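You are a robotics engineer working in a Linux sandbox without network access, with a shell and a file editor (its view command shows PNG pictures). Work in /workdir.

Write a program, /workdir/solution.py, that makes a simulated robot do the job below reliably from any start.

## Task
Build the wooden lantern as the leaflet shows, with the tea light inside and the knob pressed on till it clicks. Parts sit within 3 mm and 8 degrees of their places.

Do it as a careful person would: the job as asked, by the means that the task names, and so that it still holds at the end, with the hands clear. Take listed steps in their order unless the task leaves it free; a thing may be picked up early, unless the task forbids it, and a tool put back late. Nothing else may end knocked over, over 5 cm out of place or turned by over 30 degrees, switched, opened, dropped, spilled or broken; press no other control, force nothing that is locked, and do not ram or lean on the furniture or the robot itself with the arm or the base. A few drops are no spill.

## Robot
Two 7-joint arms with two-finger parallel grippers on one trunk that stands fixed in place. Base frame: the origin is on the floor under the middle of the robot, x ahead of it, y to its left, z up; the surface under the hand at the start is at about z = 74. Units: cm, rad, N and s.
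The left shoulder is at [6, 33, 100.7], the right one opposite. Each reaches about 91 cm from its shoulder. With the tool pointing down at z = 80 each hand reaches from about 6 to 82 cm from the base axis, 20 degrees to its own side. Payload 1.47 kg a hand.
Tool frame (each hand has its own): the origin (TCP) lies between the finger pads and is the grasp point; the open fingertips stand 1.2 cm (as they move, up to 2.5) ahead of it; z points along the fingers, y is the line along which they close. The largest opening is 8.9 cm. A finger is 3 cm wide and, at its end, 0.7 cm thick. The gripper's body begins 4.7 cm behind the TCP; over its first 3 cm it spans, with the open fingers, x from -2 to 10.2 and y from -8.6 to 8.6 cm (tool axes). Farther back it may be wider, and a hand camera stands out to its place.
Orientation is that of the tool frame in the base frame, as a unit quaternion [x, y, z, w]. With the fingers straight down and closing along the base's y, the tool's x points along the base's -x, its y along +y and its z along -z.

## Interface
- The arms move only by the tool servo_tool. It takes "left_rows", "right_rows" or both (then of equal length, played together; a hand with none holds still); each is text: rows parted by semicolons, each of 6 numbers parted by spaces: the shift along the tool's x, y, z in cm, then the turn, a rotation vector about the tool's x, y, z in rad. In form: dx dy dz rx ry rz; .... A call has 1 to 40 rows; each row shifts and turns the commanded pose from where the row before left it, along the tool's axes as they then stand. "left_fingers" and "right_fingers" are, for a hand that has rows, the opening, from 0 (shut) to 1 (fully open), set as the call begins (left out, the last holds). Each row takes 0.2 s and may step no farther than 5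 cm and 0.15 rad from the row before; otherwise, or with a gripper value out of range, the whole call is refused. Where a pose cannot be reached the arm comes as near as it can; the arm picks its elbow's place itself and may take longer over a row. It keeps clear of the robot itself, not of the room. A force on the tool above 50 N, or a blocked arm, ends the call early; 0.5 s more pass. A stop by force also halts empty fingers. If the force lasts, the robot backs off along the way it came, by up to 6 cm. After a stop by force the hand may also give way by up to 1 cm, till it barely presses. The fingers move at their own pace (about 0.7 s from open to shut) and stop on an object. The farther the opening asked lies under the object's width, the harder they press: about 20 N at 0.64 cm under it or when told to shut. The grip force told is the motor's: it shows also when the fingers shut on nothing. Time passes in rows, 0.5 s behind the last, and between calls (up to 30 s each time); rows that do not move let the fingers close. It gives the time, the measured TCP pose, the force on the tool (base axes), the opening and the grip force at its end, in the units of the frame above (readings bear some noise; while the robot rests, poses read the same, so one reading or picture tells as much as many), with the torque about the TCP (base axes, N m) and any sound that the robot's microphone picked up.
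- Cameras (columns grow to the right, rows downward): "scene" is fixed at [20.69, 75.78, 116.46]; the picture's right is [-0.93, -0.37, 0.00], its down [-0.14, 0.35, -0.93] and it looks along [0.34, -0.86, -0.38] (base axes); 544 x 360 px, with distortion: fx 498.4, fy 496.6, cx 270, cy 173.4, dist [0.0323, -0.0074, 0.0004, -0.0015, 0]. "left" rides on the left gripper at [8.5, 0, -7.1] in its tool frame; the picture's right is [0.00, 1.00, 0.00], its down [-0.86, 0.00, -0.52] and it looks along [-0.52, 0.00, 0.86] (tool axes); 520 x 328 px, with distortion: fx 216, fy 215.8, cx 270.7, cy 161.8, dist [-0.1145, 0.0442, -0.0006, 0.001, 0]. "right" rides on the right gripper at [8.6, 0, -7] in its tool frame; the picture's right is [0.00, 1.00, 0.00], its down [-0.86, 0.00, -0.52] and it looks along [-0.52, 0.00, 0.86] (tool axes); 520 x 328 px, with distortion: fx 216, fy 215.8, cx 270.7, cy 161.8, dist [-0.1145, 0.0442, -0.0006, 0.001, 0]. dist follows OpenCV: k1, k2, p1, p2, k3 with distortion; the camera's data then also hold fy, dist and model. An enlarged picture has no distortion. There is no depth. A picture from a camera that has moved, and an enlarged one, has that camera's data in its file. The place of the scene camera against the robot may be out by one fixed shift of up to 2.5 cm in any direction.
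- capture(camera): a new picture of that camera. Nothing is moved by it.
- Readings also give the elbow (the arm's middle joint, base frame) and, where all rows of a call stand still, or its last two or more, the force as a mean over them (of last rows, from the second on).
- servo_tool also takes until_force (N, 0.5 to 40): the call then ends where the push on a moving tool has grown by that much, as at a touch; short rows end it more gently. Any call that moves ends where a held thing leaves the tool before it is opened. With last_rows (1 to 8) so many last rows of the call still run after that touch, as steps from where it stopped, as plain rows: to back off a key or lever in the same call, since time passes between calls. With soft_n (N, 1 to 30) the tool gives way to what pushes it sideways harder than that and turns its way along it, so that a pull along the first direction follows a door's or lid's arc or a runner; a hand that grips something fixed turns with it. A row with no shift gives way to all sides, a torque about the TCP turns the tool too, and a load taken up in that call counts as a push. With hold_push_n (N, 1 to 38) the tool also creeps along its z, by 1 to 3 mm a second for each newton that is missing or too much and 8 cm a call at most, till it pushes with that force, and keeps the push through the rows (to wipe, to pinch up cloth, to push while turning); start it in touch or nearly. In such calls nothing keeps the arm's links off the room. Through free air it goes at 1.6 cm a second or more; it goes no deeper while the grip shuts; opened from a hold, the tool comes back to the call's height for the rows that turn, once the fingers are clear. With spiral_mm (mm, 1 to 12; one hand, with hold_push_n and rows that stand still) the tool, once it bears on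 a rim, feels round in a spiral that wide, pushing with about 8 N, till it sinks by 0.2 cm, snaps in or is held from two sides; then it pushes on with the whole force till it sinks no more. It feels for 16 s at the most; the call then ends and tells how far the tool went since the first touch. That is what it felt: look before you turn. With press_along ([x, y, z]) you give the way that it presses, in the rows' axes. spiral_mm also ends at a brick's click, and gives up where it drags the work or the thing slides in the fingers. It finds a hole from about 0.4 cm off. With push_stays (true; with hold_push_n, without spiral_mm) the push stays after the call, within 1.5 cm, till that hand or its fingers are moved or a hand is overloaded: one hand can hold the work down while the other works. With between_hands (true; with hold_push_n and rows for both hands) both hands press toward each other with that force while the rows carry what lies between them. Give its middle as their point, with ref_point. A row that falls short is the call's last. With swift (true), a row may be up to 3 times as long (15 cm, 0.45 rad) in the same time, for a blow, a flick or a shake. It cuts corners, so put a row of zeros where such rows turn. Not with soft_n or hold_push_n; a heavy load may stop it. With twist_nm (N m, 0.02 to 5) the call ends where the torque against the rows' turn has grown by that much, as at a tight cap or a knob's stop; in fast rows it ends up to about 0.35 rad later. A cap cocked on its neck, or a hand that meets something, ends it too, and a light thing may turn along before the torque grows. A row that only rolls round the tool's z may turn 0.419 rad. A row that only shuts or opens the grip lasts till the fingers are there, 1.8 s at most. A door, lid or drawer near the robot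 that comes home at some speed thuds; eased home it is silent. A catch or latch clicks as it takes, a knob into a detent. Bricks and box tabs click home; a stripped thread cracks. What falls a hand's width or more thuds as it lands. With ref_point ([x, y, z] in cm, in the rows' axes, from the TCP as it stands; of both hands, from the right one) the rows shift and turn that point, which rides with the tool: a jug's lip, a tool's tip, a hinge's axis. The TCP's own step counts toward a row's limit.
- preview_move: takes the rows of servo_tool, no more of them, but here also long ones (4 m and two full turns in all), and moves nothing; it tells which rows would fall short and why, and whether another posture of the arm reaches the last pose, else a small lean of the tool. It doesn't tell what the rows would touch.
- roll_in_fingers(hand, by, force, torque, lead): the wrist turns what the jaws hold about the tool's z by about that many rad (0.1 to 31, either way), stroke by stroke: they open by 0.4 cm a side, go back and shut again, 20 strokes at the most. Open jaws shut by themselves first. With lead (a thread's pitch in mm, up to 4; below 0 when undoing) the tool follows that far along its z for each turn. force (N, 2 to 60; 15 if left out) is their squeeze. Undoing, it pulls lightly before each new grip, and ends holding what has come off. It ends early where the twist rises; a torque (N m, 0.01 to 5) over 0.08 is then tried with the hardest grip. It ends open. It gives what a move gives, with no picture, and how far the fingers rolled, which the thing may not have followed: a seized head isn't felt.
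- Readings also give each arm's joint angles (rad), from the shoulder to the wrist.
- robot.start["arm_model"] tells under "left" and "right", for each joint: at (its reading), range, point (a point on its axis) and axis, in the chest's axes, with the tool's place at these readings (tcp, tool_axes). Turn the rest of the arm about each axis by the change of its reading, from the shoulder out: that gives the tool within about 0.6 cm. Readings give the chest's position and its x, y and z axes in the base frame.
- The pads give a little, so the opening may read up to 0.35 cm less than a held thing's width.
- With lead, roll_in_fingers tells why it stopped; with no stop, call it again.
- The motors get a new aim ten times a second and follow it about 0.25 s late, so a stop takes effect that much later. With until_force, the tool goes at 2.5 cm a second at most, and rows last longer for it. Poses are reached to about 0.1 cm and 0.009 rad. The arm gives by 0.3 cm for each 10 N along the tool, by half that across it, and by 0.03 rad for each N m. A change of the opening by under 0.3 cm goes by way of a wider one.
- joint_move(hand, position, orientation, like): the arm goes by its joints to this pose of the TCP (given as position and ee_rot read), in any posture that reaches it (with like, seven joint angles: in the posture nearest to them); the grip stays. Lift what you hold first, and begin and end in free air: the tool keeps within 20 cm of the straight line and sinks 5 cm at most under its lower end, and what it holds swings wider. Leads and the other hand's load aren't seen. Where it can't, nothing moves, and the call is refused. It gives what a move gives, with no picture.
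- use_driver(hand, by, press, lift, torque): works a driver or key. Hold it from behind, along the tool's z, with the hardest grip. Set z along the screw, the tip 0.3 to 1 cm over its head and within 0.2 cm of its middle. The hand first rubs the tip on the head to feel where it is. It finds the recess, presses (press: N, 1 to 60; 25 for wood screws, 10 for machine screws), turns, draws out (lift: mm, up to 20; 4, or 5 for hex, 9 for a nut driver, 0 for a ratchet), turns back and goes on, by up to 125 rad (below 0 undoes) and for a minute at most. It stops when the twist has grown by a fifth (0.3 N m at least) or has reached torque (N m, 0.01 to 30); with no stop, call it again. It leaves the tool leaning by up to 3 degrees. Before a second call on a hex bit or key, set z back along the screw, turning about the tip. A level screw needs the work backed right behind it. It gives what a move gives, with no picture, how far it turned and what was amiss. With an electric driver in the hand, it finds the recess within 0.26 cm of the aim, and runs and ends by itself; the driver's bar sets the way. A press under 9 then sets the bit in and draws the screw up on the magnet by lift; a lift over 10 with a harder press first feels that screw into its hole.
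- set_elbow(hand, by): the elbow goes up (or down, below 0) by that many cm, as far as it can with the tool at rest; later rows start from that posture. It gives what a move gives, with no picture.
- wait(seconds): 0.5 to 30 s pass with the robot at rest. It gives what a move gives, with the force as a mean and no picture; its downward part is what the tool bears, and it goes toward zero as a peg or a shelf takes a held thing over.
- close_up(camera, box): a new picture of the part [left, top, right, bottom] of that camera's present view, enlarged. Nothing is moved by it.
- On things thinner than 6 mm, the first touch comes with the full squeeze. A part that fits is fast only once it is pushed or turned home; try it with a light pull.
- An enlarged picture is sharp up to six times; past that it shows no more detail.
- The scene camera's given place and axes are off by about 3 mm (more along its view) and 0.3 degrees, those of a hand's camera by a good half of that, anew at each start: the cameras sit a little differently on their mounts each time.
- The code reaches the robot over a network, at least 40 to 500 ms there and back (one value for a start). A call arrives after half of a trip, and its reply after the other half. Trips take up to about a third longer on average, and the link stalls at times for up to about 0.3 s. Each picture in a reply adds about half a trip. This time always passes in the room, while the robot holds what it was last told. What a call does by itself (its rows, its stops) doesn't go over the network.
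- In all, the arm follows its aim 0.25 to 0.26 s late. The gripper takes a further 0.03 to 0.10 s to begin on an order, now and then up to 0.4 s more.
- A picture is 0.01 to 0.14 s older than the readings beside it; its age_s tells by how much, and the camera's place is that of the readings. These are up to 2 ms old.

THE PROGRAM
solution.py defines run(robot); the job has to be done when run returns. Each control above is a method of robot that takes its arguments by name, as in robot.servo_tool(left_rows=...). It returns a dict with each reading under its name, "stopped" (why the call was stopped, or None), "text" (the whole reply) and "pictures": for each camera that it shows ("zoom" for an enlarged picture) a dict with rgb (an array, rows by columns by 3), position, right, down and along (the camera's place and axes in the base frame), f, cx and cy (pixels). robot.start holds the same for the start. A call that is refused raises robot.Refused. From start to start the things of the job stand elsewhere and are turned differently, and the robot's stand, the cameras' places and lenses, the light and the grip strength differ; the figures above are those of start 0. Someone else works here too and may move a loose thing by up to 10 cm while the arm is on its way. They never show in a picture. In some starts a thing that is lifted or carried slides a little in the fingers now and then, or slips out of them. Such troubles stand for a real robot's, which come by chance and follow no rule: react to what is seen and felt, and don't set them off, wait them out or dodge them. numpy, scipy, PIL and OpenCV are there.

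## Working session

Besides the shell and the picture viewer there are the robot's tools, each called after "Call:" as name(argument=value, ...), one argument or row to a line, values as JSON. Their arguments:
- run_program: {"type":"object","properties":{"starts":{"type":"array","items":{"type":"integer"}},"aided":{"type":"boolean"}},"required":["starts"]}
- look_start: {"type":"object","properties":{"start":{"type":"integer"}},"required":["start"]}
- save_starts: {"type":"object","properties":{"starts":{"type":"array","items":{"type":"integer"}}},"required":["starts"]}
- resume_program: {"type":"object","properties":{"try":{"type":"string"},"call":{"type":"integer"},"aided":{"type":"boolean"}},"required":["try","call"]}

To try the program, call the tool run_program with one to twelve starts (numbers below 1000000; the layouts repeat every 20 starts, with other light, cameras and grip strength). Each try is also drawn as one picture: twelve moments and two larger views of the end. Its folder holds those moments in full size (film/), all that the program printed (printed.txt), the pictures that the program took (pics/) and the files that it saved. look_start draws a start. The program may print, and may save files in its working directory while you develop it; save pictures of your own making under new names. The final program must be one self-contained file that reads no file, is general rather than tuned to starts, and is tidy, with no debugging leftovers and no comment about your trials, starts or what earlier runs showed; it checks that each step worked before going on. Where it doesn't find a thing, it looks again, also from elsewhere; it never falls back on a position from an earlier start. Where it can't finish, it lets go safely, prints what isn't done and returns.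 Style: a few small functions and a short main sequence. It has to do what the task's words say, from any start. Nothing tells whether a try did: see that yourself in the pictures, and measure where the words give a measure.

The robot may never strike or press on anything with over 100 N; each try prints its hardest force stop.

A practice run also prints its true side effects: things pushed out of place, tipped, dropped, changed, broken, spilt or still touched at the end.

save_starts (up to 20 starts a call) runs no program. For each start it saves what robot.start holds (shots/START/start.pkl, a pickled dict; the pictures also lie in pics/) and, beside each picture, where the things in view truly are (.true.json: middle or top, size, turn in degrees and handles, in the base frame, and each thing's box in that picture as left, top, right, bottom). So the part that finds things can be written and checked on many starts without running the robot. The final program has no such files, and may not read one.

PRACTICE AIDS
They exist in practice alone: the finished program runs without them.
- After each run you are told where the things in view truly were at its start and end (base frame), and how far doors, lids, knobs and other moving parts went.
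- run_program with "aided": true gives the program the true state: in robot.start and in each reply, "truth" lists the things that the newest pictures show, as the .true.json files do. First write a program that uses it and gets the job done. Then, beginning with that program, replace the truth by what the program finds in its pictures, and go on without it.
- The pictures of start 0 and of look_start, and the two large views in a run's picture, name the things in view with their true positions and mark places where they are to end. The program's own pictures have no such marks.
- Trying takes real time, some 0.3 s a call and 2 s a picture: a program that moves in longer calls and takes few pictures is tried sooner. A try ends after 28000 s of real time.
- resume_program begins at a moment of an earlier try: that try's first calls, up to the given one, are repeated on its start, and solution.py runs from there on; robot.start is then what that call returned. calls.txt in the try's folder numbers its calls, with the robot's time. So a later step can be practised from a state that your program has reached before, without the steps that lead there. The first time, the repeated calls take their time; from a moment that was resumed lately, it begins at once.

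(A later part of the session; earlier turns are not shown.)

```bash
cd /workdir; ls; wc -l src/*; cat mk.sh; cat src/2_vision.py
```

```text
__pycache__
dev
mk.sh
pics
runs
shots
solution.py
src
src_v1
src_v2
src_v3
src_v4
src_v5
src_v6
src_v7
start0
v
  221 src/1_geo.py
  289 src/2_vision.py
  240 src/3_arm.py
  262 src/4_bench.py
  267 src/5_plan.py
  314 src/6_build.py
 1593 total
#!/bin/sh
cd /workdir; cat src/[1-9]_*.py "$@" > solution.py; python3 -m py_compile solution.py


# ---------------------------------------------------------------- seeing

FINE, WIDE = (0.7, 0.3, 0.12), (1.2, 0.6, 0.3, 0.12)
PAD_GREY = (32.3, 30.3, 28.0)


class View:
    """One picture of a hand camera."""

    def __init__(self, arm, picture):
        self.arm, self.picture, self.given = arm, picture, np.eye(4)
        self.given[:3] = np.c_[picture['right'], picture['down'], picture['along'], picture['position']]
        self.f, self.fy = picture['f'], picture.get('fy', picture['f'])
        self.distortion = np.array(picture.get('dist', np.zeros(5)), float)
        self.hand = [s.moved(arm.pose) for s in gripper(arm.opening)[:6]]
        self.masks = {}

    def rgb(self):
        return np.minimum(self.picture['rgb'] * self.arm.gains, 255 * self.arm.gains.min()).astype(np.float32)

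    @property
    def camera(self):
        return self.given @ self.arm.mount_error

    def project(self, points):
        x, y, z = np.moveaxis(apply(inv(self.camera), points), -1, 0)
        x, y = x / np.maximum(z, 0.5), y / np.maximum(z, 0.5)
        k1, k2, p1, p2, k3 = self.distortion
        r2 = np.minimum(x * x + y * y, 3.0)
        gain = 1 + r2 * (k1 + r2 * (k2 + r2 * k3))
        u = x * gain + 2 * p1 * x * y + p2 * (r2 + 2 * x * x)
        v = y * gain + 2 * p2 * x * y + p1 * (r2 + 2 * y * y)
        return np.stack([self.f * u + self.picture['cx'], self.fy * v + self.picture['cy']], -1)

    def rays(self, pixels):
        lens = np.array([[self.f, 0, self.picture['cx']], [0, self.fy, self.picture['cy']], [0, 0, 1]])
        flat = cv2.undistortPoints(np.float32(pixels).reshape(-1, 1, 2), lens, self.distortion)[:, 0]
        rays = np.c_[flat, np.ones(len(flat))] @ self.camera[:3, :3].T
        return rays / norm(rays, axis=1, keepdims=True)

    def covers(self, pixels, margin=0):
        return ((pixels > margin) & (pixels < np.array(self.rgb.shape[1::-1]) - 1 - margin)).all(axis=-1)

    def white_balance(self):
        """Gains for the colour channels that undo the camera's cast, as the dark grey finger pads show it."""
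        shares = np.array(list(itertools.product(np.linspace(-0.3, 0.3, 15), repeat=2)))
        pads = [self.hand[i].points for i in (0, 3)]
        pixels = self.project(np.concatenate([p.mean(axis=0) + shares @ (p[[1, 4]] - p[0]) for p in pads]))
        shown = [sample(np.float32(self.picture['rgb'][..., c]), pixels).mean() for c in range(3)]
        return np.divide(PAD_GREY, shown) ** 0.7

    def mask(self, colour):
        """How much each pixel has that colour, from 0 to 1."""
        if colour not in self.masks:
            r, g, b = np.moveaxis(cv2.GaussianBlur(self.rgb, (0, 0), 0.7) + 2, -1, 0)
            red, blue, spread = COLOURS[colour]
            off = np.hypot(np.log(r / g) - red, np.log(b / g) - blue) / spread
            lit = np.clip((np.maximum(r, b) - (55 if colour == 'white' else 22)) / 15, 0, 1)
            self.masks[colour] = np.clip(2.5 - 2 * off, 0, 1) * lit
        return self.masks[colour]


def sample(image, pixels):
    return map_coordinates(image, [pixels[..., 1], pixels[..., 0]], order=1, mode='nearest')


def outline(view, solids, others):
    """Points on the colour edges of the solids that the view should show.

    Gives the points, their outward normals in the picture and the colours inside and outside.
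    """
    points, normals, owners = [], [], []
    for index, solid in enumerate(solids):
        pixels = view.project(solid.points)
        ring = cv2.convexHull(pixels.astype(np.float32), returnPoints=False)[:, 0]
        sides = pixels[np.roll(ring, -1)] - pixels[ring]
        lengths = norm(sides, axis=1) + 1e-9
        ends = np.cumsum(lengths)
        along = np.arange(1.5, ends[-1], np.clip(ends[-1] / 120, 3, 9))
        side = np.searchsorted(ends, along)
        share = ((ends[side] - along) / lengths[side])[:, None]
        points.append(solid.points[ring[side]] * share + solid.points[np.roll(ring, -1)[side]] * (1 - share))
        normals.append(sides[side, ::-1] * (1, -1) / lengths[side, None])
        owners.append(np.full(len(side), index))
    points, normals, owners = (np.concatenate(a) for a in (points, normals, owners))
    everything = solids + others + view.hand
    eye, rays = view.camera[:3, 3], points - view.camera[:3, 3]
    pixel = normals @ view.camera[:3, :2].T * (rays @ view.camera[:3, 2])[:, None] / view.f
    colours = np.array([s.colour for s in everything] + [''])
    first = []
    for step in (-0.7, 1.0, 3.0):
        depths = [s.hit(eye, rays + step * pixel) for s in everything] + [np.full(len(rays), 1e6)]
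        first.append(np.argmin(depths, axis=0))
    inner, outer, beyond = (colours[i] for i in first)
    keep = ((first[0] == owners) & (outer != inner) & (outer == beyond) & (outer != 'dark')
            & ((inner != 'wood') | (outer != '')) & view.covers(view.project(points), 4))
    return points[keep], normals[keep], inner[keep], outer[keep]


def find_edges(view, solids, others, span):
    """Search up to span cm across the expected edges. Gives points, normals, found pixels and hits."""
    points, normals, inner, outer = outline(view, solids, others)
    expected = view.project(points)
    if not len(points):
        return points, normals, expected, np.zeros(0, bool)
    limit = max(2.5, span * view.f / np.median(norm(points - view.camera[:3, 3], axis=1)))
    steps = np.arange(-limit - 3, limit + 3, 0.5)
    lines = expected[:, None] + normals[:, None] * steps[:, None]
    profile = np.zeros(lines.shape[:2])
    for colour in (set(inner) | set(outer)) - {'', 'wood'}:
        profile += sample(view.mask(colour), lines) * (1.0 * (inner == colour) - (outer == colour))[:, None]
    drop = -gaussian_filter1d(profile, 2.5, axis=1, order=1) * 6.3
    best = (drop * (1 - 0.5 * (steps / limit) ** 2) * (abs(steps) <= limit)).argmax(axis=1)
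    found = expected + normals * steps[best, None]
    across = np.arange(-2.5, 2.6, 0.5)
    for _ in range(2):
        lines = found[:, None] + normals[:, None] * across[:, None]
        shades = np.stack([sample(view.rgb[..., c], lines) for c in range(3)], -1)
        contrast = shades[:, :2].mean(axis=1) - shades[:, -2:].mean(axis=1)
        slope = np.maximum(-(np.diff(shades, axis=1) * contrast[:, None]).sum(axis=2), 1e-6) ** 2
        found = found + normals * (slope @ (across[1:] - 0.25) / slope.sum(axis=1))[:, None]
    return points, normals, found, (drop[np.arange(len(best)), best] > 0.35) & view.covers(found, 2)


def misfit(view, edges, change=np.eye(4)):
    """Pixels by which the found edges lie off the model after that change of its pose."""
    points, normals, found, hits = edges
    return ((view.project(apply(change, points[hits])) - found[hits]) * normals[hits]).sum(axis=1)


def agreement(views, solids, others):
    """Share of the expected edge points that the pictures bear out; the worst picture counts for half."""
    edges = [find_edges(view, solids, others, 0.1) for view in views]
    good = np.array([(abs(misfit(view, e)) < 1.0 + view.f / 800).sum() for view, e in zip(views, edges)])
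    expected = np.array([len(e[0]) for e in edges])
    overall = good.sum() / max(expected.sum(), 15)
    return (overall + (good / np.maximum(expected, 1)).min(where=expected >= 15, initial=overall)) / 2


def fit(views, part, guess, slack, others, axes=None, spans=FINE):
    """Fit a part's pose to the views. Gives the pose and its agreement with them.

    Slack is how far the guess may be off, along and about the axes (if none: level ones through the part).
    """
    axes, change = pose(part.middle(guess)) if axes is None else axes, np.zeros(6)

    def changed(x):
        return axes @ pose(x[:3], x[3:]) @ inv(axes) @ guess

    for span in spans:
        where = changed(change)
        edges = [find_edges(view, part.solids(where), others, span) for view in views]

        def residuals(x):
            moved = changed(x) @ inv(where)
            off = np.concatenate([misfit(view, e, moved) for view, e in zip(views, edges)]) / max(0.5, 4 * span)
            return np.r_[np.sign(off) * np.sqrt(np.log1p(off ** 2)), 2 * x / slack]

        change = least_squares(residuals, change, x_scale=np.array(slack), max_nfev=15).x
    return changed(change), agreement(views, part.solids(changed(change)), others)


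def best_fit(views, part, guesses, slack, others):
    return max((fit(views, part, T, slack, others, spans=WIDE) for T in guesses), key=lambda found: found[1])


def calibrate(arm, views, base, others):
    """Find the error of the camera's mount, and the base's pose, from several views of the base."""
    x = np.zeros(12)
    for span in (1.2, 0.6, 0.25, 0.12, 0.1):
        where = base.pose @ pose(x[6:9], x[9:])
        arm.mount_error = pose(x[:3], x[3:6])
        edges = [find_edges(view, base.solids(where), others, span) for view in views]

        def residuals(x):
            arm.mount_error = pose(x[:3], x[3:6])
            moved = base.pose @ pose(x[6:9], x[9:]) @ inv(where)
            off = np.concatenate([misfit(view, e, moved) for view, e in zip(views, edges)]) / max(0.5, 6 * span)
            return np.r_[np.sign(off) * np.sqrt(np.log1p(off ** 2)), x[:3] / 0.1, x[3:6] / 0.001]

        x = least_squares(residuals, x, x_scale=np.tile([1, 1, 1, 0.03, 0.03, 0.03], 2), max_nfev=20).x
    arm.mount_error, where = pose(x[:3], x[3:6]), base.pose @ pose(x[6:9], x[9:])
    return where, agreement(views, base.solids(where), others)


CELL = 0.2
GRID = np.stack(np.meshgrid(np.arange(10, 100, CELL), np.arange(-75, 65, CELL), indexing='ij'), -1)


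def colour_map(views, colour, height):
    """Top view: the share of the pictures that show the colour at each place at that height."""
    total, count = 0, 0.3
    for view in views:
        pixels = view.project(np.dstack([GRID, np.full(GRID.shape[:2], height)])).astype(np.float32)
        clear = cv2.erode((view.rgb.max(axis=2) > 52).astype(np.float32), np.ones((3, 3)))
        clear[int(0.9 * len(clear)):] = 0
        total += cv2.remap(view.mask(colour) * clear, pixels, None, cv2.INTER_LINEAR)
        count += cv2.remap(clear, pixels, None, cv2.INTER_LINEAR)
    return total / count


def cells(points):
    """Outline of the points in sixteenths of a map's cells."""
    return cv2.convexHull(np.int32(points[:, ::-1] / CELL * 16))


def footprint(solids):
    """Two averaging kernels: the solids' painted top view, and the rim around it."""
    half = int(max(abs(s.points[:, :2]).max() for s in solids) / CELL) + 8
    inside = np.zeros((2 * half + 1, 2 * half + 1), np.uint8)
    for s in sorted(solids, key=lambda s: s.points[:, 2].max()):
        painted = s.colour != 'wood' or np.ptp(s.points[:, 2]) > 0.1
        cv2.fillConvexPoly(inside, cells(s.points[:, :2] + half * CELL), int(painted), shift=4)
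    away = cv2.distanceTransform(1 - inside, cv2.DIST_L2, 5) * CELL
    rim = (away > 0.3) & (away < 1.3)
    return np.float32(inside / inside.sum()), np.float32(rim / rim.sum())


def spot(views, solids, height, yaws, taken=()):
    """The likeliest place of an upright shape in the pictures, as a pose on the floor, or None."""
    own = colour_map(views, solids[0].colour, height)
    rim_value = 0.4 * colour_map(views, 'wood', height) - 0.6 * own
    scores = []
    for yaw in yaws:
        inside, rim = footprint([s.moved(spin(yaw)) for s in solids])
        scores.append(cv2.filter2D(own, -1, inside) + cv2.filter2D(rim_value, -1, rim))
    best = np.max(scores, axis=0)
    for solid in taken:
        best[cv2.fillConvexPoly(np.zeros(best.shape), cells(solid.points[:, :2] - GRID[0, 0]), 1, shift=4) > 0] = -1
    cell = np.unravel_index(best.argmax(), best.shape)
    return pose(np.r_[GRID[cell], 0]) @ spin(yaws[np.argmax(scores, axis=0)[cell]]) if best[cell] > 0.3 else None


class Clues:
    """What some pictures say about where a stray part may lie among the known things."""

    def __init__(self, views, part, others):
        self.views, self.part, self.maps = views, part, []
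        colour = part.shape[0].colour
        for view in views:
            rows, columns = view.rgb.shape[:2]
            rays, eye = view.rays(np.dstack(np.meshgrid(range(1, columns, 3), range(1, rows, 3)))), view.camera[:3, 3]
            depth = np.min([s.hit(eye, rays) for s in others + view.hand], axis=0).clip(0, 500)
            alike = np.min([s.hit(eye, rays, 0.25) if s.colour == colour else depth + 9 for s in others], axis=0)
            depth, explained = (cv2.resize(np.float32(a).reshape((rows + 1) // 3, -1), (columns, rows), interpolation=0)
                                for a in (depth, alike < depth + 0.5))
            self.maps.append((np.minimum(2 * view.mask(colour) - 1, 1 - explained), depth))

    def backing(self, points):
        """From -1 to 1: how far the pictures show the part's colour at the points; 0 where they are hidden."""
        total = 0
        for view, (colour, depth) in zip(self.views, self.maps):
            pixels = view.project(points)
            covered = view.covers(pixels)
            u, v = np.moveaxis(np.int32(pixels * covered[..., None] + 0.5), -1, 0)
            total += colour[v, u] * covered * (norm(points - view.camera[:3, 3], axis=-1) < depth[v, u] + 0.4)
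        return total / len(self.views)

    def probes(self, count):
        """Points in and around the part, weighted by whether they should show its colour."""
        painted = [s for s in self.part.shape if s.colour == self.part.shape[0].colour]
        corners = np.concatenate([s.points for s in painted])
        grown = np.minimum(np.ptp(corners, axis=0), 1.2)
        points = RANDOM.uniform(corners.min(axis=0) - grown, corners.max(axis=0) + grown, (30 * count, 3))
        away = distances(points, painted)
        inside, outside = points[away < 0][:2 * count], points[away > 0.4][:count]
        signs = np.sign(CUTOUTS[self.part.kind].distance(inside)) if self.part.kind in CUTOUTS else np.ones(len(inside))
        return np.r_[inside, outside], np.r_[signs / len(inside), np.full(count, -0.5 / count)]

    def rate(self, poses):
        points, weights = self.probes(400)
        return np.array([self.backing(apply(T, points)) @ weights for T in poses])

    def tumble(self, places, axes):
        """Let copies of the part tumble about the axes, from those places toward the poses that are backed best."""
        points, weights = self.probes(35)
        places = places[np.argsort(-self.backing(places))[:240]]
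        turns = Rotation.from_rotvec(RANDOM.uniform(-np.pi, np.pi, places.shape) * axes).as_matrix()
        for scale in np.geomspace(1, 0.08, 16):
            sizes = scale * np.linspace(0, 1, 14)[:, None, None] * RANDOM.normal(size=(2, 14, len(places), 3))
            places = places + 2 * sizes[0]
            turns = Rotation.from_rotvec(0.7 * sizes[1].reshape(-1, 3) * axes).as_matrix().reshape(14, -1, 3, 3) @ turns
            scores = self.backing((points - self.part.centre) @ turns.swapaxes(2, 3) + places[:, :, None]) @ weights
            kept = np.argsort(-scores.max(axis=0))[:int(0.85 * scores.shape[1])]
            places, turns = (a[scores.argmax(axis=0)[kept], kept] for a in (places, turns))
        return [pose(at, Rotation.from_matrix(R).as_rotvec()) @ pose(-self.part.centre) for at, R in zip(places, turns)]
```

```bash
cd /workdir; cat src/4_bench.py
```

```text
# ---------------------------------------------------------------- finding things

TABLE, BOARD, HALF_BENCH = 74.0, 0.9, 67
SURVEY = {'right': [(38, -35), (60, -38), (45, -12)], 'left': [(65, 2), (48, 27)]}
MAP_LEVELS = {'base': 1.8, 'roof': 1.2, 'frame': 1.0, 'tea light': 1.4, 'knob': 1.0, 'panel': 10.2}
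PANEL_RACK, POST_RACK, SLOTS = (4, 17.5, 0), (4, 29.5, 0), (-6, -2, 2, 6)
RACKS = [box('wood', (-7.6, 7.6), (-4.9, 4.9), (0, 1.4)).moved(pose(PANEL_RACK)),
         box('wood', (-9.5, 9.5), (-1.8, 1.8), (0, 1.2)).moved(pose(POST_RACK))]
RACKED = ([('panel', pose(PANEL_RACK) @ pose((x, 0, 0)) @ spin(90)) for x in SLOTS]
          + [('post', pose(POST_RACK) @ pose((x, 0, 1.2))) for x in (-7.5, -2.5, 2.5, 7.5)])
LEAFLET = Solid('white', [(x, y, z) for y in (-21, 21) for x, z in ((0, 0), (13.4, 26.5), (19.3, 0))])
ROUGH = (0.8, 0.8, 0.5, 0.15, 0.15, 0.15)
ASLANT = (1.5, 1.5, 0.03, 0.002, 0.002, 0.1)
FLAT = (0.3, 0.3, 0.015, 0.002, 0.002, 0.04)
LOOKALIKES = {'base': [spin(90), spin(180), spin(270)], 'post': [spin(30), spin(60)], 'panel': [spin(180, 1)],
              'tea light': [pose((0, 0, -2)) @ spin(180, 1)],
              'knob': [spin(180, 1)] + [spin(a) @ spin(b, 1) for a in range(0, 360, 60) for b in (45, 90, 135)]}
NEARBY = np.array([pose((x, y, 0)) @ spin(yaw) for x in (0, -2, 2) for y in (0, -2, 2) for yaw in (0, -18, 18)])


class Bench:
    """The two arms, and what is known of the things before them."""

    def __init__(self, robot):
        self.robot, self.arms = robot, [Arm(robot, 'right'), Arm(robot, 'left')]
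        self.fixtures = [box('', (15, 120), (-80, 80), (TABLE - 9, TABLE))]
        self.arm, self.parts, self.lantern, self.board = self.arms[0], [], None, None
        self.built, self.upset = {}, False
        self.standpoints = itertools.cycle([(0, 0), (3, -6), (-3, 6)])

    def around(self, *but):
        return self.fixtures + [s for part in self.parts if part not in but for s in part.solids()]

    def fasten(self, part, seat):
        """Count the part as a piece of the lantern."""
        self.parts.remove(part)
        self.built[part] = seat
        self.lantern.shape += part.solids(seat)

    def loosen(self, part):
        """Count a piece of the lantern as a part of its own again. Gives its seat."""
        seat = self.built.pop(part)
        part.pose, part.put_off = self.lantern.pose @ seat, 0
        self.parts.append(part)
        self.lantern.shape = SHAPES['base'] + [s for piece, T in self.built.items() for s in piece.solids(T)]
        return seat

    def on_lantern(self, part):
        """Whether a loose part lies on the base or reaches over it."""
        if part is self.lantern:
            return False
        return abs(apply(inv(self.lantern.pose) @ part.pose, skin(part.shape, 1.0))[:, :2]).max(axis=1).min() < 5.6

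    def use(self, arm):
        """Get the other arm out of this one's way."""
        park(self.arms[1 - self.arms.index(arm)], self.around())
        self.arm = arm
        return arm

    def arm_for(self, point):
        """Choose the arm that is to look at a place."""
        def bother(arm):
            x, y, _ = point - arm.shoulder
            across = -arm.sign * np.degrees(np.arctan2(y, x))
            return max(abs(np.hypot(x, y) - 43) - 13, 0) + max(across - 40, 0) / 2 + 4 * (arm is not self.arm)

        return self.use(min(self.arms, key=bother))

    def survey(self):
        """Pictures of the whole bench from above, each time from somewhere else."""
        views, (ahead, aside) = [], next(self.standpoints)
        for arm in self.arms:
            for x, y in SURVEY[self.use(arm).side]:
                arm.travel(looking_at((x + ahead, y + aside, TABLE), 43, 180, 8), self.around(), OPEN)
                views.append(arm.view())
            arm.gains = np.mean([view.white_balance() for view in views if view.arm is arm], axis=0)
        return views


def find_first(views, name, shape, yaws, taken=()):
    """The likeliest pose of an upright shape on the board."""
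    where = spot(views, shape, TABLE + BOARD + MAP_LEVELS[name], yaws, taken)
    if where is None:
        raise Trouble(f'no {name} is to be seen')
    return raised(where, TABLE + BOARD)


def find_board(bench, views):
    """Enter the board with its racks and the parts in them, and the wall at the bench's right end."""
    panels = [s.moved(pose((x, 0, 0)) @ spin(90)) for x in SLOTS for s in SHAPES['panel']]
    guess = find_first(views, 'panel', panels, range(-45, 50, 5)) @ pose(np.negative(PANEL_RACK))
    kit = Part('kit', guess, [s.moved(T) for kind, T in RACKED for s in SHAPES[kind]] + RACKS)
    bench.board, score = fit(views, kit, guess, FLAT, [], spans=WIDE)
    if score < 0.15:
        raise Trouble('no racks are to be seen')
    bench.parts += [Part(kind, bench.board @ T) for kind, T in RACKED]
    bench.fixtures += [s.moved(bench.board) for s in RACKS + [box('', (-15, 15), (-36, 36), (-BOARD, 0))]]
    for arm in bench.arms:
        arm.wall = bench.board[1, 3] - HALF_BENCH


def find_leaflet(bench, views):
    """Enter the leaflet, which the hands must not knock over."""
    foot = spot(views, [box('white', (0, 2), (-21, 21), (0, 1))], TABLE + 1, range(-25, 30, 5))
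    if foot is not None:
        leaflet = Part('leaflet', raised(foot, TABLE), [LEAFLET])
        where, _ = best_fit(views, leaflet, [leaflet.pose @ pose((0, y, 0)) for y in range(-12, 13, 2)], ASLANT, [])
        bench.fixtures.append(LEAFLET.moved(where @ pose((-0.3, 0, 0))))


def map_bench(bench):
    """Take a survey, and enter all parts, the board and the leaflet roughly."""
    views, bench.parts, bench.fixtures = bench.survey(), [], bench.fixtures[:1]
    find_board(bench, views)
    find_leaflet(bench, views)
    for kind in ('base', 'roof', 'frame', 'tea light', 'knob'):
        yaws, taken = range(0, 5 if kind in ROUND else 90, 5), [s for s in bench.around() if s.colour]
        bench.parts.append(Part(kind, find_first(views, kind, SHAPES[kind], yaws, taken)))
    bench.lantern = next(part for part in bench.parts if part.kind == 'base')


def calibrate_on_base(bench, arm):
    base, views = bench.lantern, []
    for yaw, tilt, aside in ((90, 40, 0), (130, 5, 28), (180, 40, 0), (230, 5, -28), (270, 35, 0), (180, 0, 0)):
        look(arm, apply(base.pose, (0, 0, BASE_TOP)), 25, bench.around(), yaw * arm.sign, tilt, aside)
        views.append(arm.view(base.points()))
    where, score = calibrate(arm, views, base, bench.around(base))
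    if score < 0.55:
        arm.mount_error = np.eye(4)
        raise Trouble('the base was not where the survey showed it')
    base.pose, bench.board[2, 3] = where, where[2, 3]


def prepare(bench):
    """Learn where things lie, and how the cameras sit on the hands."""
    for _ in range(4):
        try:
            map_bench(bench)
            for arm in reversed(bench.arms):
                calibrate_on_base(bench, bench.use(arm))
            return
        except (Trouble, bench.robot.Refused) as trouble:
            print('Looking again:', trouble)
    raise Trouble('the kit could not be made out')


def framing(part, margin=1.0):
    """Points that a picture of the part should hold."""
    points = part.points()
    return list(itertools.product(*zip(points.min(axis=0) - margin, points.max(axis=0) + margin)))


def lookalikes(part, where):
    """The pose, and others in which the part has nearly the same outline."""
    return [where] + [where @ part.tipped(turn) for turn in LOOKALIKES.get(part.kind, [])]


def settled(part, fixtures):
    """The pose in which the part rests on the fixtures, if that is close to the pose that it seems to have."""
    points, middle, limits = apply(part.pose, skin(part.shape, 0.15)), part.middle(), np.array((0.5, 0.14, 0.14))
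    rises = np.array([100 - s.hit(points + (0, 0, 100), np.array([0, 0, -1])) for s in fixtures])
    rise = rises.max(axis=0, where=rises < 0.7, initial=-9)
    x, y, _ = (points - middle).T
    lowest = linprog((1, 0, 0), -np.c_[np.ones(len(x)), y, -x], -rise, bounds=np.c_[-limits, limits])
    if not lowest.success or (abs(lowest.x) > 0.99 * limits).any():
        return part.pose
    return raised(pose(middle, (*lowest.x[1:], 0)) @ pose(-middle) @ part.pose, lowest.x[0])


def refit_lantern(bench, views, or_base=False):
    """Fit the lantern, flat on the board and near its last pose. Tells whether it fits, as a whole or by its base."""
    lantern, others = bench.lantern, bench.around(bench.lantern)
    guesses = pose((*lantern.pose[:2, 3], bench.board[2, 3])) @ spin(yaw_of(lantern.pose)) @ NEARBY
    where, score = best_fit(views, lantern, guesses[:1], ASLANT, others)
    if score < 0.75:
        where, score = best_fit(views, lantern, guesses, ASLANT, others)
    if score < 0.6 and or_base:
        pieces = lantern.solids(where)[len(SHAPES['base']):]
        where, score = best_fit(views, Part('base', where), guesses, ASLANT, others + pieces)
    lantern.pose = where if score > 0.5 else lantern.pose
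    return score > 0.5


def examine(bench, part):
    """Fit the part's pose to two close pictures. Tells whether the part is there."""
    views, point = [], np.append(part.middle()[:2], (part.middle()[2] + part.points()[:, 2].max()) / 2)
    arm = bench.arm_for(point)
    for yaw, tilt in ((90 * arm.sign, 35), (180, 15)):
        look(arm, point, 22, bench.around(), yaw, tilt)
        views.append(arm.view(framing(part)))
    if part is bench.lantern:
        return refit_lantern(bench, views, or_base=True)
    guesses = lookalikes(part, part.pose) if part.kind == 'knob' else [part.pose]
    where, score = best_fit(views, part, guesses, ROUGH, bench.around(part))
    if score < 0.6:
        return False
    part.pose = where
    if bench.on_lantern(part):
        where, score = fit(views, bench.lantern, bench.lantern.pose, FLAT, bench.around(bench.lantern))
        bench.lantern.pose = where if score > 0.6 else bench.lantern.pose
    else:
        part.pose = settled(part, bench.fixtures)
    if part.kind in ROUND:
        part.pose = part.pose @ spin(np.degrees(np.arctan2(part.pose[2, 1], part.pose[2, 0])))
    return True


def identify(views, part, others, near):
    """The pose, in any attitude, that best explains what the pictures show of the part near a place."""
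    clues, guesses = Clues(views, part, others), []
    places = RANDOM.uniform((-17, -17, TABLE), (17, 17, TABLE + 20), (150000, 3)) + np.append(near[:2], 0)
    for axes, count in [((0, 0, 1), 2)] + [((1, 1, 1), 6)] * (part.kind != 'base'):
        distinct = []
        for T in clues.tumble(places, axes):
            if all(norm(part.middle(T) - part.middle(U)) + 3 * norm((T - U)[:3, 2]) > 1.5 for U in distinct):
                distinct.append(T)
        guesses += distinct[:count]
    spans = WIDE if part.kind in ('base', 'frame', 'roof') else FINE
    guesses = [T for guess in guesses for T in lookalikes(part, guess)]
    poses, scores = zip(*[fit(views, part, T, ROUGH, others, spans=spans) for T in guesses])
    merits = np.add(scores, 2 * clues.rate(poses)) + [0.05 * T[2, 2] for T in poses]
    return poses[merits.argmax()], scores[merits.argmax()]


def search(bench, part, near):
    """Look for the part from all around a place. Tells whether it was found."""
    arm, others, views = bench.arm_for(near), bench.around(part), []
    for yaw, tilt in ((70, 35), (140, 20), (220, 20), (290, 35)):
        look(arm, (*near[:2], TABLE + 3), 32, others, yaw * arm.sign, tilt)
        views.append(arm.view())
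    where, score = identify(views, part, others, near)
    if score > 0.4:
        part.pose = where
    return score > 0.4 and examine(bench, part)


def stray_places(bench, part):
    """Places on the whole bench that show the part's colour with no known thing to account for it."""
    clues, grid, places = Clues(bench.survey(), part, bench.around(part)), GRID[::2, ::2], []
    layers = [clues.backing(np.dstack([grid, np.full(grid.shape[:2], TABLE + z)])) for z in (0.3, 1.2, 2.5, 5)]
    on_bench = (grid > (bench.board[0, 3] - 18, bench.arm.wall + 8)).all(axis=2)
    strength = cv2.GaussianBlur(np.max(layers, axis=0), (0, 0), 1.2) * on_bench
    for _ in range(4 + 2 * part.put_off):
        promise = strength - norm(grid - part.middle()[:2], axis=2) / 100
        cell = np.unravel_index(np.where(strength > 0.2, promise, -9).argmax(), strength.shape)
        if strength[cell] > 0.2:
            places.append(np.append(grid[cell], TABLE))
            strength[norm(grid - grid[cell], axis=2) < 12] = 0
    return places


def locate(bench, part):
    """Measure where the part is; if it is not where it should be, search near there and then everywhere."""
    last = part.pose
    if examine(bench, part) or search(bench, part, part.middle()):
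        return
    part.pose = last
    if not any(search(bench, part, place) for place in stray_places(bench, part)):
        part.pose = last
        raise Stuck(f'the {part.kind} is not to be found')
```

```bash
cd /workdir; cat src/1_geo.py; cat dev/off.py dev/hook.py dev/show.py
```

```text
"""Builds the wooden lantern: base, tea light, posts, panels, frame, roof, knob.

Every part has a model made of coloured convex solids. The models are fitted to the colour
edges in the hand cameras' pictures, and they serve to choose grasps that touch nothing else.
Poses are 4 x 4 matrices in the base frame, lengths are in cm.
"""
import collections
import contextlib
import functools
import itertools

import cv2
import numpy as np
from numpy.linalg import inv, norm
from scipy.ndimage import gaussian_filter1d, map_coordinates
from scipy.optimize import least_squares, linprog
from scipy.spatial import ConvexHull
from scipy.spatial.transform import Rotation

RANDOM = np.random.default_rng(0)


class Trouble(Exception):
    """A step did not work out."""


class Stuck(Trouble):
    """A part cannot be found or is hard to reach, and asking again at once will hardly change that."""


# ---------------------------------------------------------------- poses

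def pose(shift=(0, 0, 0), turn=(0, 0, 0)):
    T = np.eye(4)
    T[:3, :3] = Rotation.from_rotvec(turn).as_matrix()
    T[:3, 3] = shift
    return T


def screw(T):
    """Shift and rotation vector of a pose."""
    return np.r_[T[:3, 3], Rotation.from_matrix(T[:3, :3]).as_rotvec()]


def spin(degrees, axis=2):
    return pose(turn=np.radians(degrees) * np.eye(3)[axis])


def shifted(T, shift):
    return T + np.outer(np.append(shift, 0), (0, 0, 0, 1))


def raised(T, height):
    return shifted(T, (0, 0, height))


def apply(T, points):
    return np.asarray(points, float) @ T[:3, :3].T + T[:3, 3]


def pointing_down(at, yaw=0, lean=0):
    """Tool pose; with lean above 0 the fingers point away from the camera's side."""
    return pose(at) @ spin(yaw) @ spin(180 - lean, 1)


def yaw_of(T):
    return np.degrees(np.arctan2(T[1, 0], T[0, 0]))


def heading(T):
    """Split a tool pose into a yaw and the tilt that follows it."""
    x, y, z, w = Rotation.from_matrix((T @ spin(180, 1))[:3, :3]).as_quat()
    yaw = np.degrees(2 * np.arctan2(z, w))
    return yaw, screw(T @ spin(180, 1) @ spin(-yaw))[3:]


# ---------------------------------------------------------------- shapes

class Solid:
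    """A convex body of one colour."""

    def __init__(self, colour, points, planes=None):
        self.colour, self.points = colour, np.array(points, float)
        if planes is None:
            planes = np.unique(ConvexHull(self.points).equations.round(5), axis=0)
        self.planes, self.low, self.high = planes, self.points.min(axis=0), self.points.max(axis=0)

    def moved(self, T):
        normals = self.planes[:, :3] @ T[:3, :3].T
        return Solid(self.colour, apply(T, self.points), np.c_[normals, self.planes[:, 3] - normals @ T[:3, 3]])

    def distance(self, points):
        return (points @ self.planes[:, :3].T + self.planes[:, 3]).max(axis=-1)

    def hit(self, eye, rays, margin=0):
        """How far along each ray the body, grown by the margin, is met; infinite where it is missed."""
        slope = rays @ self.planes[:, :3].T + 1e-12
        reach = (margin - eye @ self.planes[:, :3].T - self.planes[:, 3]) / slope
        enter = np.where(slope < 0, reach, 0).max(axis=1)
        leave = np.where(slope > 0, reach, np.inf).min(axis=1)
        return np.where(enter < leave, enter, np.inf)


def box(colour, xs, ys, zs):
    return Solid(colour, list(itertools.product(xs, ys, zs)))


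def square(colour, levels, at=(0, 0)):
    """Square body from (half width, height) pairs."""
    return Solid(colour, [(at[0] + i * r, at[1] + j * r, z) for r, z in levels for i, j in CORNERS])


def turned(colour, levels):
    """Round body from (radius, height) pairs."""
    angles = np.radians(np.arange(0, 360, 15))
    return Solid(colour, [(r * np.cos(a), r * np.sin(a), z) for r, z in levels for a in angles])


CORNERS = [(1, 1), (1, -1), (-1, -1), (-1, 1)]
PITCH = 4.2
BASE_TOP, RECESS, POST, FRAME, TENON = 1.8, 0.6, 10.45, 1.2, 1.1
EAVE, BLOCK = 0.75, 5.2
HOLES = [(i * PITCH, j * PITCH) for i, j in CORNERS]

SHAPES = {
    'base': [square('blue', [(5.7, 0), (5.8, 0.12), (5.8, 1.72), (5.72, BASE_TOP)]),
             turned('wood', [(1.99, BASE_TOP), (1.99, BASE_TOP + 0.002)])]
    + [square('wood', [(0.52, BASE_TOP), (0.52, BASE_TOP + 0.002)], at) for at in HOLES],
    'tea light': [turned('white', [(1.82, 0), (1.9, 0.08), (1.9, 1.82), (1.82, 1.9)]),
                  turned('wood', [(0.3, 1.9), (0.48, 2.5), (0.06, 3.9)])],
    'post': [square('white', [(0.32, 0), (0.32, POST)], (0.58 * i, 0.58 * j)) for i, j in CORNERS]
    + [square('white', [(0.5, 0), (0.5, POST - 0.002)]),
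       square('wood', [(0.35, -TENON), (0.5, 0.15 - TENON), (0.5, 0)]),
       square('wood', [(0.5, POST), (0.5, POST + TENON - 0.15), (0.35, POST + TENON)])],
    'panel': [Solid('pink', [(i * x, j * 0.2, z) for x, z in [(3.4, 0), (3.65, 0.25), (3.65, 10.35)]
                             for i, j in CORNERS])],
    'frame': [square('white', [(5.7, 0), (5.8, 0.12), (5.8, 1.08), (5.7, FRAME)])]
    + [square('wood', [(r, -0.002), (r, FRAME + 0.002)], at) for r, at in zip([2.8] + 4 * [0.55], [(0, 0)] + HOLES)],
    'roof': [square('blue', [(5.3, EAVE), (5.3, 1.15), (1.65, 3.65)]),
             square('blue', [(1.5, 3.65), (1.5, BLOCK)]),
             square('wood', [(2.6, 0), (2.75, 0.15), (2.75, EAVE)]),
             turned('wood', [(0.4, BLOCK), (0.4, 6.05), (0.27, 6.2)])],
    'knob': [turned('red', [(0.9, 0.3), (1.24, 0.95), (1.24, 1.85), (0.95, 2.35), (0.35, 2.6)]),
             turned('red', [(0.9, 0), (0.9, 0.3)])],
}
HEART = [(0, 3.6), (1.9, 5.6), (2.15, 6.5), (1.8, 7.1), (1.1, 7.3)]
ROUND, REVERSIBLE = ('tea light', 'knob'), ('post', 'frame')
CUTOUTS = {'panel': Solid('', [(i * x, j, z) for x, z in HEART for i, j in CORNERS]),
           'frame': square('', [(2.8, -1), (2.8, 2)])}
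COLOURS = {'blue': (-0.22, 0.33, 0.22), 'white': (0.02, -0.04, 0.16), 'pink': (0.46, 0.06, 0.22),
           'red': (1.15, 0.13, 0.42), 'wood': (0.22, -0.34, 0.19)}


class Part:
    def __init__(self, kind, where, shape=None):
        self.kind, self.pose, self.shape = kind, where, list(shape or SHAPES[kind])
        self.centre = (np.min([s.low for s in self.shape], 0) + np.max([s.high for s in self.shape], 0)) / 2
        self.doubted_at, self.put_off, self.moves, self.failures = np.zeros(3), 0, 0, []

    def solids(self, where=None):
        return [s.moved(self.pose if where is None else where) for s in self.shape]

    def points(self, where=None):
        return apply(self.pose if where is None else where, np.concatenate([s.points for s in self.shape]))

    def middle(self, where=None):
        return apply(self.pose if where is None else where, self.centre)

    def tipped(self, turn):
        """That turn, made about the part's middle."""
        return pose(self.centre) @ turn @ pose(-self.centre)


def fingertip(opening):
    """How far the fingertips stand ahead of the TCP; they swing on links of 5.5 cm."""
    return np.sqrt(5.5 ** 2 - (opening / 2 - 0.9) ** 2) - 3.0


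@functools.cache
def gripper(opening):
    """The hand in its tool frame: pads, fingers, links, palm, body, camera and the block on its back."""
    tip, y = fingertip(opening), opening / 2
    finger = [box('dark', (-1.55, 1.55), (y, y + 0.72), (tip - 4.6, tip)),
              box('dark', (-1.0, 1.0), (y, y + 1.45), (tip - 4.6, tip - 0.8)),
              Solid('dark', [(x, b, z) for x in (-1.7, 1.7) for b, z in
                             [(y, tip - 3.9), (y + 1.9, tip - 3.9), (y + 4.2, -4.7), (y + 4.2, -8), (1, -8)]])]
    return (finger + [s.moved(spin(180)) for s in finger]
            + [box('dark', (-2, 2), (-3.2, 3.2), (-7.7, -4.6)), box('dark', (-3.8, 3.8), (-5.2, 5.2), (-29.5, -7.7)),
               box('dark', (6.3, 10.4), (-2.5, 2.5), (-11, -4.7)), box('dark', (-6.3, -3), (-1.7, 1.7), (-11.7, -8))])


def skin(solids, spacing=0.4):
    """Points along the solids' edges and across their faces."""
    pairs = [pair for s in solids for pair in itertools.combinations(s.points, 2)]
    points = np.concatenate([np.linspace(a, b, int(norm(b - a) / min(2.25 * spacing, 0.9)) + 2) for a, b in pairs])
    return points[np.unique(np.round(points / spacing), axis=0, return_index=True)[1]]


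@functools.cache
def hand_skin(opening):
    solids = gripper(opening)
    return np.r_[skin(solids[0:2] + solids[3:5]), skin([solids[2]] + solids[5:], 1.5)]


def within(obstacles, low, high):
    return [s for s in obstacles if (s.high > low).all() and (s.low < high).all()]


def distances(points, obstacles):
    """Distance from each point to the obstacles, up to 3 cm."""
    least = np.full(len(points), 3.0)
    for s in within(obstacles, points.min(axis=0) - 3, points.max(axis=0) + 3):
        near = ((points > s.low - 3) & (points < s.high + 3)).all(axis=1)
        least[near] = np.minimum(least[near], s.distance(points[near]))
    return least


def headroom(points, obstacles, margin):
    """How far the points have to rise to pass over the obstacles by the margin."""
    near = within(obstacles, points.min(axis=0) - margin, points.max(axis=0) + (margin, margin, 100))
    return max([100 - s.hit(points + (0, 0, 100), np.array([0, 0, -1]), margin).min() for s in near] + [0])
import sys, pickle, glob, numpy as np, cv2, time
sys.path.insert(0,'/workdir/dev')
from mont import mont
for f in sorted(glob.glob('/workdir/src/[0-9]_*.py')): exec(compile(open(f).read(),f,'exec'))
np.set_printoptions(precision=2,suppress=True,linewidth=170)
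class FakeArm:
    def __init__(s,side): s.side=side; s.mount_error=np.eye(4); s.gains=np.ones(3)
def cook(raw): return [Solid(c,p,pl.astype(float)) for c,p,pl in raw]
def mkview(d):
    a=FakeArm(d['side']); a.pose,a.opening,a.mount_error=d['tool'],5,d['mount']
    p=dict(d['picture']); p['rgb']=cv2.imdecode(p['rgb'],1); v=View(a,p); v.hand=cook(d['hand']); return v
def records(run,name='fits'):
    f=open(f'/workdir/runs/{run}/{name}.pkl','rb')
    while True:
        try: yield pickle.load(f)
        except EOFError: return
def rec(run,i):
    for j,r in enumerate(records(run)):
        if j==i: return unpack(r)
def unpack(r):
    r['views']=[mkview(v) for v in r['views']]; r['part']=Part(r['kind'],r['guess'],cook(r['shape'])); r['others']=cook(r['others']); return r
def draw(view,solids,others=(),span=0.1,k=1):
    im=np.ascontiguousarray(view.picture['rgb'][:,:,::-1]); im=cv2.resize(im,None,fx=k,fy=k)
    p,n,f,h=find_edges(view,solids,list(others),span); e=view.project(p)
    for a,b,c,m in zip(e,f,h,n):
        ok=c and abs((a-b)@m)<1+view.f/800
        cv2.circle(im,tuple(((a+.5)*k*16-8).astype(int)),24,(0,255,0) if ok else (0,255,255) if c else (0,0,255),-1,cv2.LINE_AA,4)
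    return im
def state(run,i):
    s=list(records(run,'states'))[i]
    class R: start=pickle.load(open(f"/workdir/shots/{int(run.split('start')[1])%20}/start.pkl",'rb'))
    b=Bench(R); b.fixtures=cook(s['fixtures']); b.board=s['board']
    b.parts=[Part(k,T,cook(sh) if sh else None) for k,T,sh in s['parts']]; b.lantern=next(p for p in b.parts if p.kind=='base')
    return b,b.parts[s['index']]
def desc(w):
    if not w: return 'none'
    f=lambda T: f"{T[:3,3].round(1)} yaw {heading(T)[0]:.0f} lean {-np.degrees((spin(-heading(T)[0])[:3, :3] @ heading(T)[1])[1]):.0f}"
    return f"{w.arm.side[0]} w{w.pinch.width} cost {w.cost:.0f} {'seat' if w.target.seat is not None else 'rest'} pick {f(w.source@w.grasp)} put {f(w.target.pose@w.grasp)}"
def case(c):
    s=c['s']
    class R: start=pickle.load(open(f"/workdir/shots/{int(c['run'].split('start')[1])%20}/start.pkl",'rb'))
    b=Bench(R); b.fixtures=cook(s['fixtures']); b.board=s['board']
    b.parts=[Part(k,T,cook(sh) if sh else None) for k,T,sh in s['parts']]; b.lantern=next(p for p in b.parts if p.kind=='base')
    p=b.parts[s['index']]; p.pose=c['where']; p.pose=p.pose if b.on_lantern(p) else settled(p,b.fixtures); st=flat(b); seat=[T for k,T in st[13-len(b.parts):] if k==p.kind]
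    return b,p,(seat or [T for k,T in st if k==p.kind])[0]

def flat(b): return [(k,T) for k,L in steps(b.lantern).items() for T in L]


# ======== dev hooks
import builtins, pickle, time, traceback, sys
np.set_printoptions(precision=2, suppress=True, linewidth=200)
_trace = open('trace.txt', 'w'); _log = open('log.txt', 'w'); _G = dict(t=0, truth={}, n=0, t0=time.time())
def log(*a): builtins.print(f"[{_G['t']:.0f}]", *a, file=_log, flush=True)
def print(*a): log('PRINT', *a)
class _Robot:
    def __init__(s, r): s.r = r; s.start = r.start; s.Refused = r.Refused
    def __getattr__(s, name):
        def call(**k):
            try: r = getattr(s.r, name)(**k)
            except s.Refused as e: log('  REFUSED', name, str(e)[:300]); raise
            _G['n'] += 1; _G['t'] = r.get('time_s', _G['t'])
            if r.get('truth'): _G['truth'] = r['truth']
            f = sys._getframe(1); names = []
            while f and len(names) < 3:
                if f.f_code.co_name not in ('call', 'play', 'move', 'glide', '_play'): names.append(f.f_code.co_name)
                f = f.f_back
            h = k.get('hand') or ('left' if 'left_rows' in k else 'right' if 'right_rows' in k else None)
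            if r.get('stopped'): log('  stop', _G['n'], '/'.join(names), r[h + '_position'], r[h + '_wrist_force'], r['stopped'][:150])
            if h: builtins.print(_G['n'], _G['t'], name[:5], h[0], '/'.join(names), r[h + '_position'], 'F', r[h + '_wrist_force'], 'w', r[h + '_gripper_width'], r[h + '_grip_force'], 'q', np.array(r[h + '_joint angles']), 'e', np.array(r[h + '_elbow']).round(), file=_trace, flush=True)
            if r.get('heard'): log('  SOUND', r['heard'], _G['n'], '/'.join(names))
            return r
        return call
_fits = open('fits.pkl', 'wb')
def _dump(v):
    p = dict(v.picture); p['rgb'] = cv2.imencode('.jpg', p['rgb'], [1, 95, cv2.IMWRITE_JPEG_SAMPLING_FACTOR, cv2.IMWRITE_JPEG_SAMPLING_FACTOR_444])[1]
    return dict(side=v.arm.side, picture=p, tool=v.arm.pose, hand=_raw(v.hand), mount=v.arm.mount_error)
def _raw(ss): return [(s.colour, s.points.astype(np.float32), s.planes.astype(np.float32)) for s in ss]
def _near(part, where):
    T = [t for t in _G['truth'] if part.kind in t['name'] and 'centre' in t]
    if not T: return T, ''
    c = apply(where, part.centre); t = min(T, key=lambda t: norm(c - t['centre']))
    return T, f"err {c - t['centre']} tyaw {t['yaw']} ttilt {t['tilt']}"
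_fit = fit; _pend = []
def _flush():
    if not _pend: return
    name, n, views, part, guess, slack, others, a, k, where, score = max(_pend, key=lambda p: p[-1] + 0.08 * (p is _pend[0] and p[0] == 'take_aim'))
    first = _pend[0]; d = np.r_[part.middle(where) - part.middle(first[4]), screw(where @ inv(first[4]))[3:]]; _G['f'] = _G.get('f', -1) + 1; T, e = _near(part, where)
    log(f" fit#{_G['f']} call {n} {name} {part.kind.split()[0]} {views[-1].arm.side[0]} s={score:.2f} d={d[:3]} {np.degrees(d[3:]).round(1)} at {part.middle(where)} tilt {np.degrees(np.arccos(np.clip(where[2, 2], -1, 1))):.0f} {e}" + (f' of {len(_pend)} first {first[-1]:.2f}' if len(_pend) > 1 else ''))
    pickle.dump(dict(name=name, kind=part.kind, views=[_dump(v) for v in views], shape=_raw(part.shape), guess=first[4], slack=slack, others=_raw(others), where=where, truth=T, a=a, k=k), _fits); _fits.flush(); _pend.clear()
def fit(views, part, guess, slack, others, *a, **k):
    if _pend and (_pend[0][2] is not views or _pend[0][3] is not part): _flush()
    where, score = _fit(views, part, guess, slack, others, *a, **k); f = sys._getframe(1)
    while f.f_code.co_name[0] == '<' or f.f_code.co_name == 'best_fit': f = f.f_back
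    _pend.append((f.f_code.co_name, _G['n'], views, part, guess, slack, others, a, k, where, score))
    return where, score
_call = Arm.call
def _armcall(self, *a, **k): _flush(); return _call(self, *a, **k)
_armcall.__code__ = _armcall.__code__.replace(co_name='call'); Arm.call = _armcall
_identify = identify
def identify(views, part, others, near):
    t = time.process_time(); w, s = _identify(views, part, others, near); _flush()
    log(f'identify {part.kind} near {np.array(near)} s={s:.2f} at {part.middle(w)} z {w[:3, 2]} {_near(part, w)[1]} cpu {time.process_time() - t:.0f}'); return w, s
_transfer = transfer
def transfer(planner, w):
    bench, part = planner.bench, planner.part
    _flush(); _G['bench'] = bench
    if w:
        f = lambda T: f"{T[:3, 3].round().astype(int)} yaw {heading(T)[0]:.0f} lean {-np.degrees((spin(-heading(T)[0])[:3, :3] @ heading(T)[1])[1]):.0f} {np.round(w.arm.posture(T)[1:]).astype(int)}"
        log(f"plan {part.kind} {w.arm.side[0]} w{w.pinch.width} cost {w.cost:.0f} {'seat' if w.target.seat is not None else 'rest'} pick {f(w.source @ w.grasp)} put {f(w.target.pose @ w.grasp)} call {_G['n']}")
    pickle.dump(dict(n=_G['n'], fixtures=_raw(bench.fixtures), board=bench.board, parts=[(p.kind, p.pose, _raw(p.shape) if p is bench.lantern else None) for p in bench.parts], index=bench.parts.index(part), mounts=[a.mount_error for a in bench.arms]), _states); _states.flush()
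    return _transfer(planner, w)
_states = open('states.pkl', 'wb')
_go_over = go_over
def go_over(bench):
    n, u = len(bench.built), bench.upset; _go_over(bench); _flush()
    if u and not bench.upset: log('go_over', n, '->', len(bench.built))
_calibrate = calibrate
def calibrate(arm, *a):
    r = _calibrate(arm, *a); log('calibrate', arm.side, r[0][:3, 3], round(r[1], 2), screw(arm.mount_error) * [1, 1, 1, 57, 57, 57]); return r
_run = run
def run(robot):
    try: _run(_Robot(robot))
    except Exception: _flush(); log(traceback.format_exc()[-900:]); builtins.print(traceback.format_exc()[-200:])
    _flush(); log('end real', round(time.time() - _G['t0']), 'cpu', round(time.process_time()))
# usage: show.py out run:fit[:view] ...
from off import *
ims=[]
for a in sys.argv[2:]:
    a=a.split(':'); r=rec(a[0],int(a[1]))
    for v in r['views'] if len(a)<3 else [r['views'][int(a[2])]]:
        im=draw(v,r['part'].solids(r['where']),r['others']); ims.append(cv2.resize(im,(520,328),interpolation=cv2.INTER_AREA))
while len(ims)%2: ims.append(ims[0]*0)
cv2.imwrite('/workdir/v/'+sys.argv[1]+'.png',np.vstack([np.hstack(ims[i:i+2]) for i in range(0,len(ims),2)]))
```

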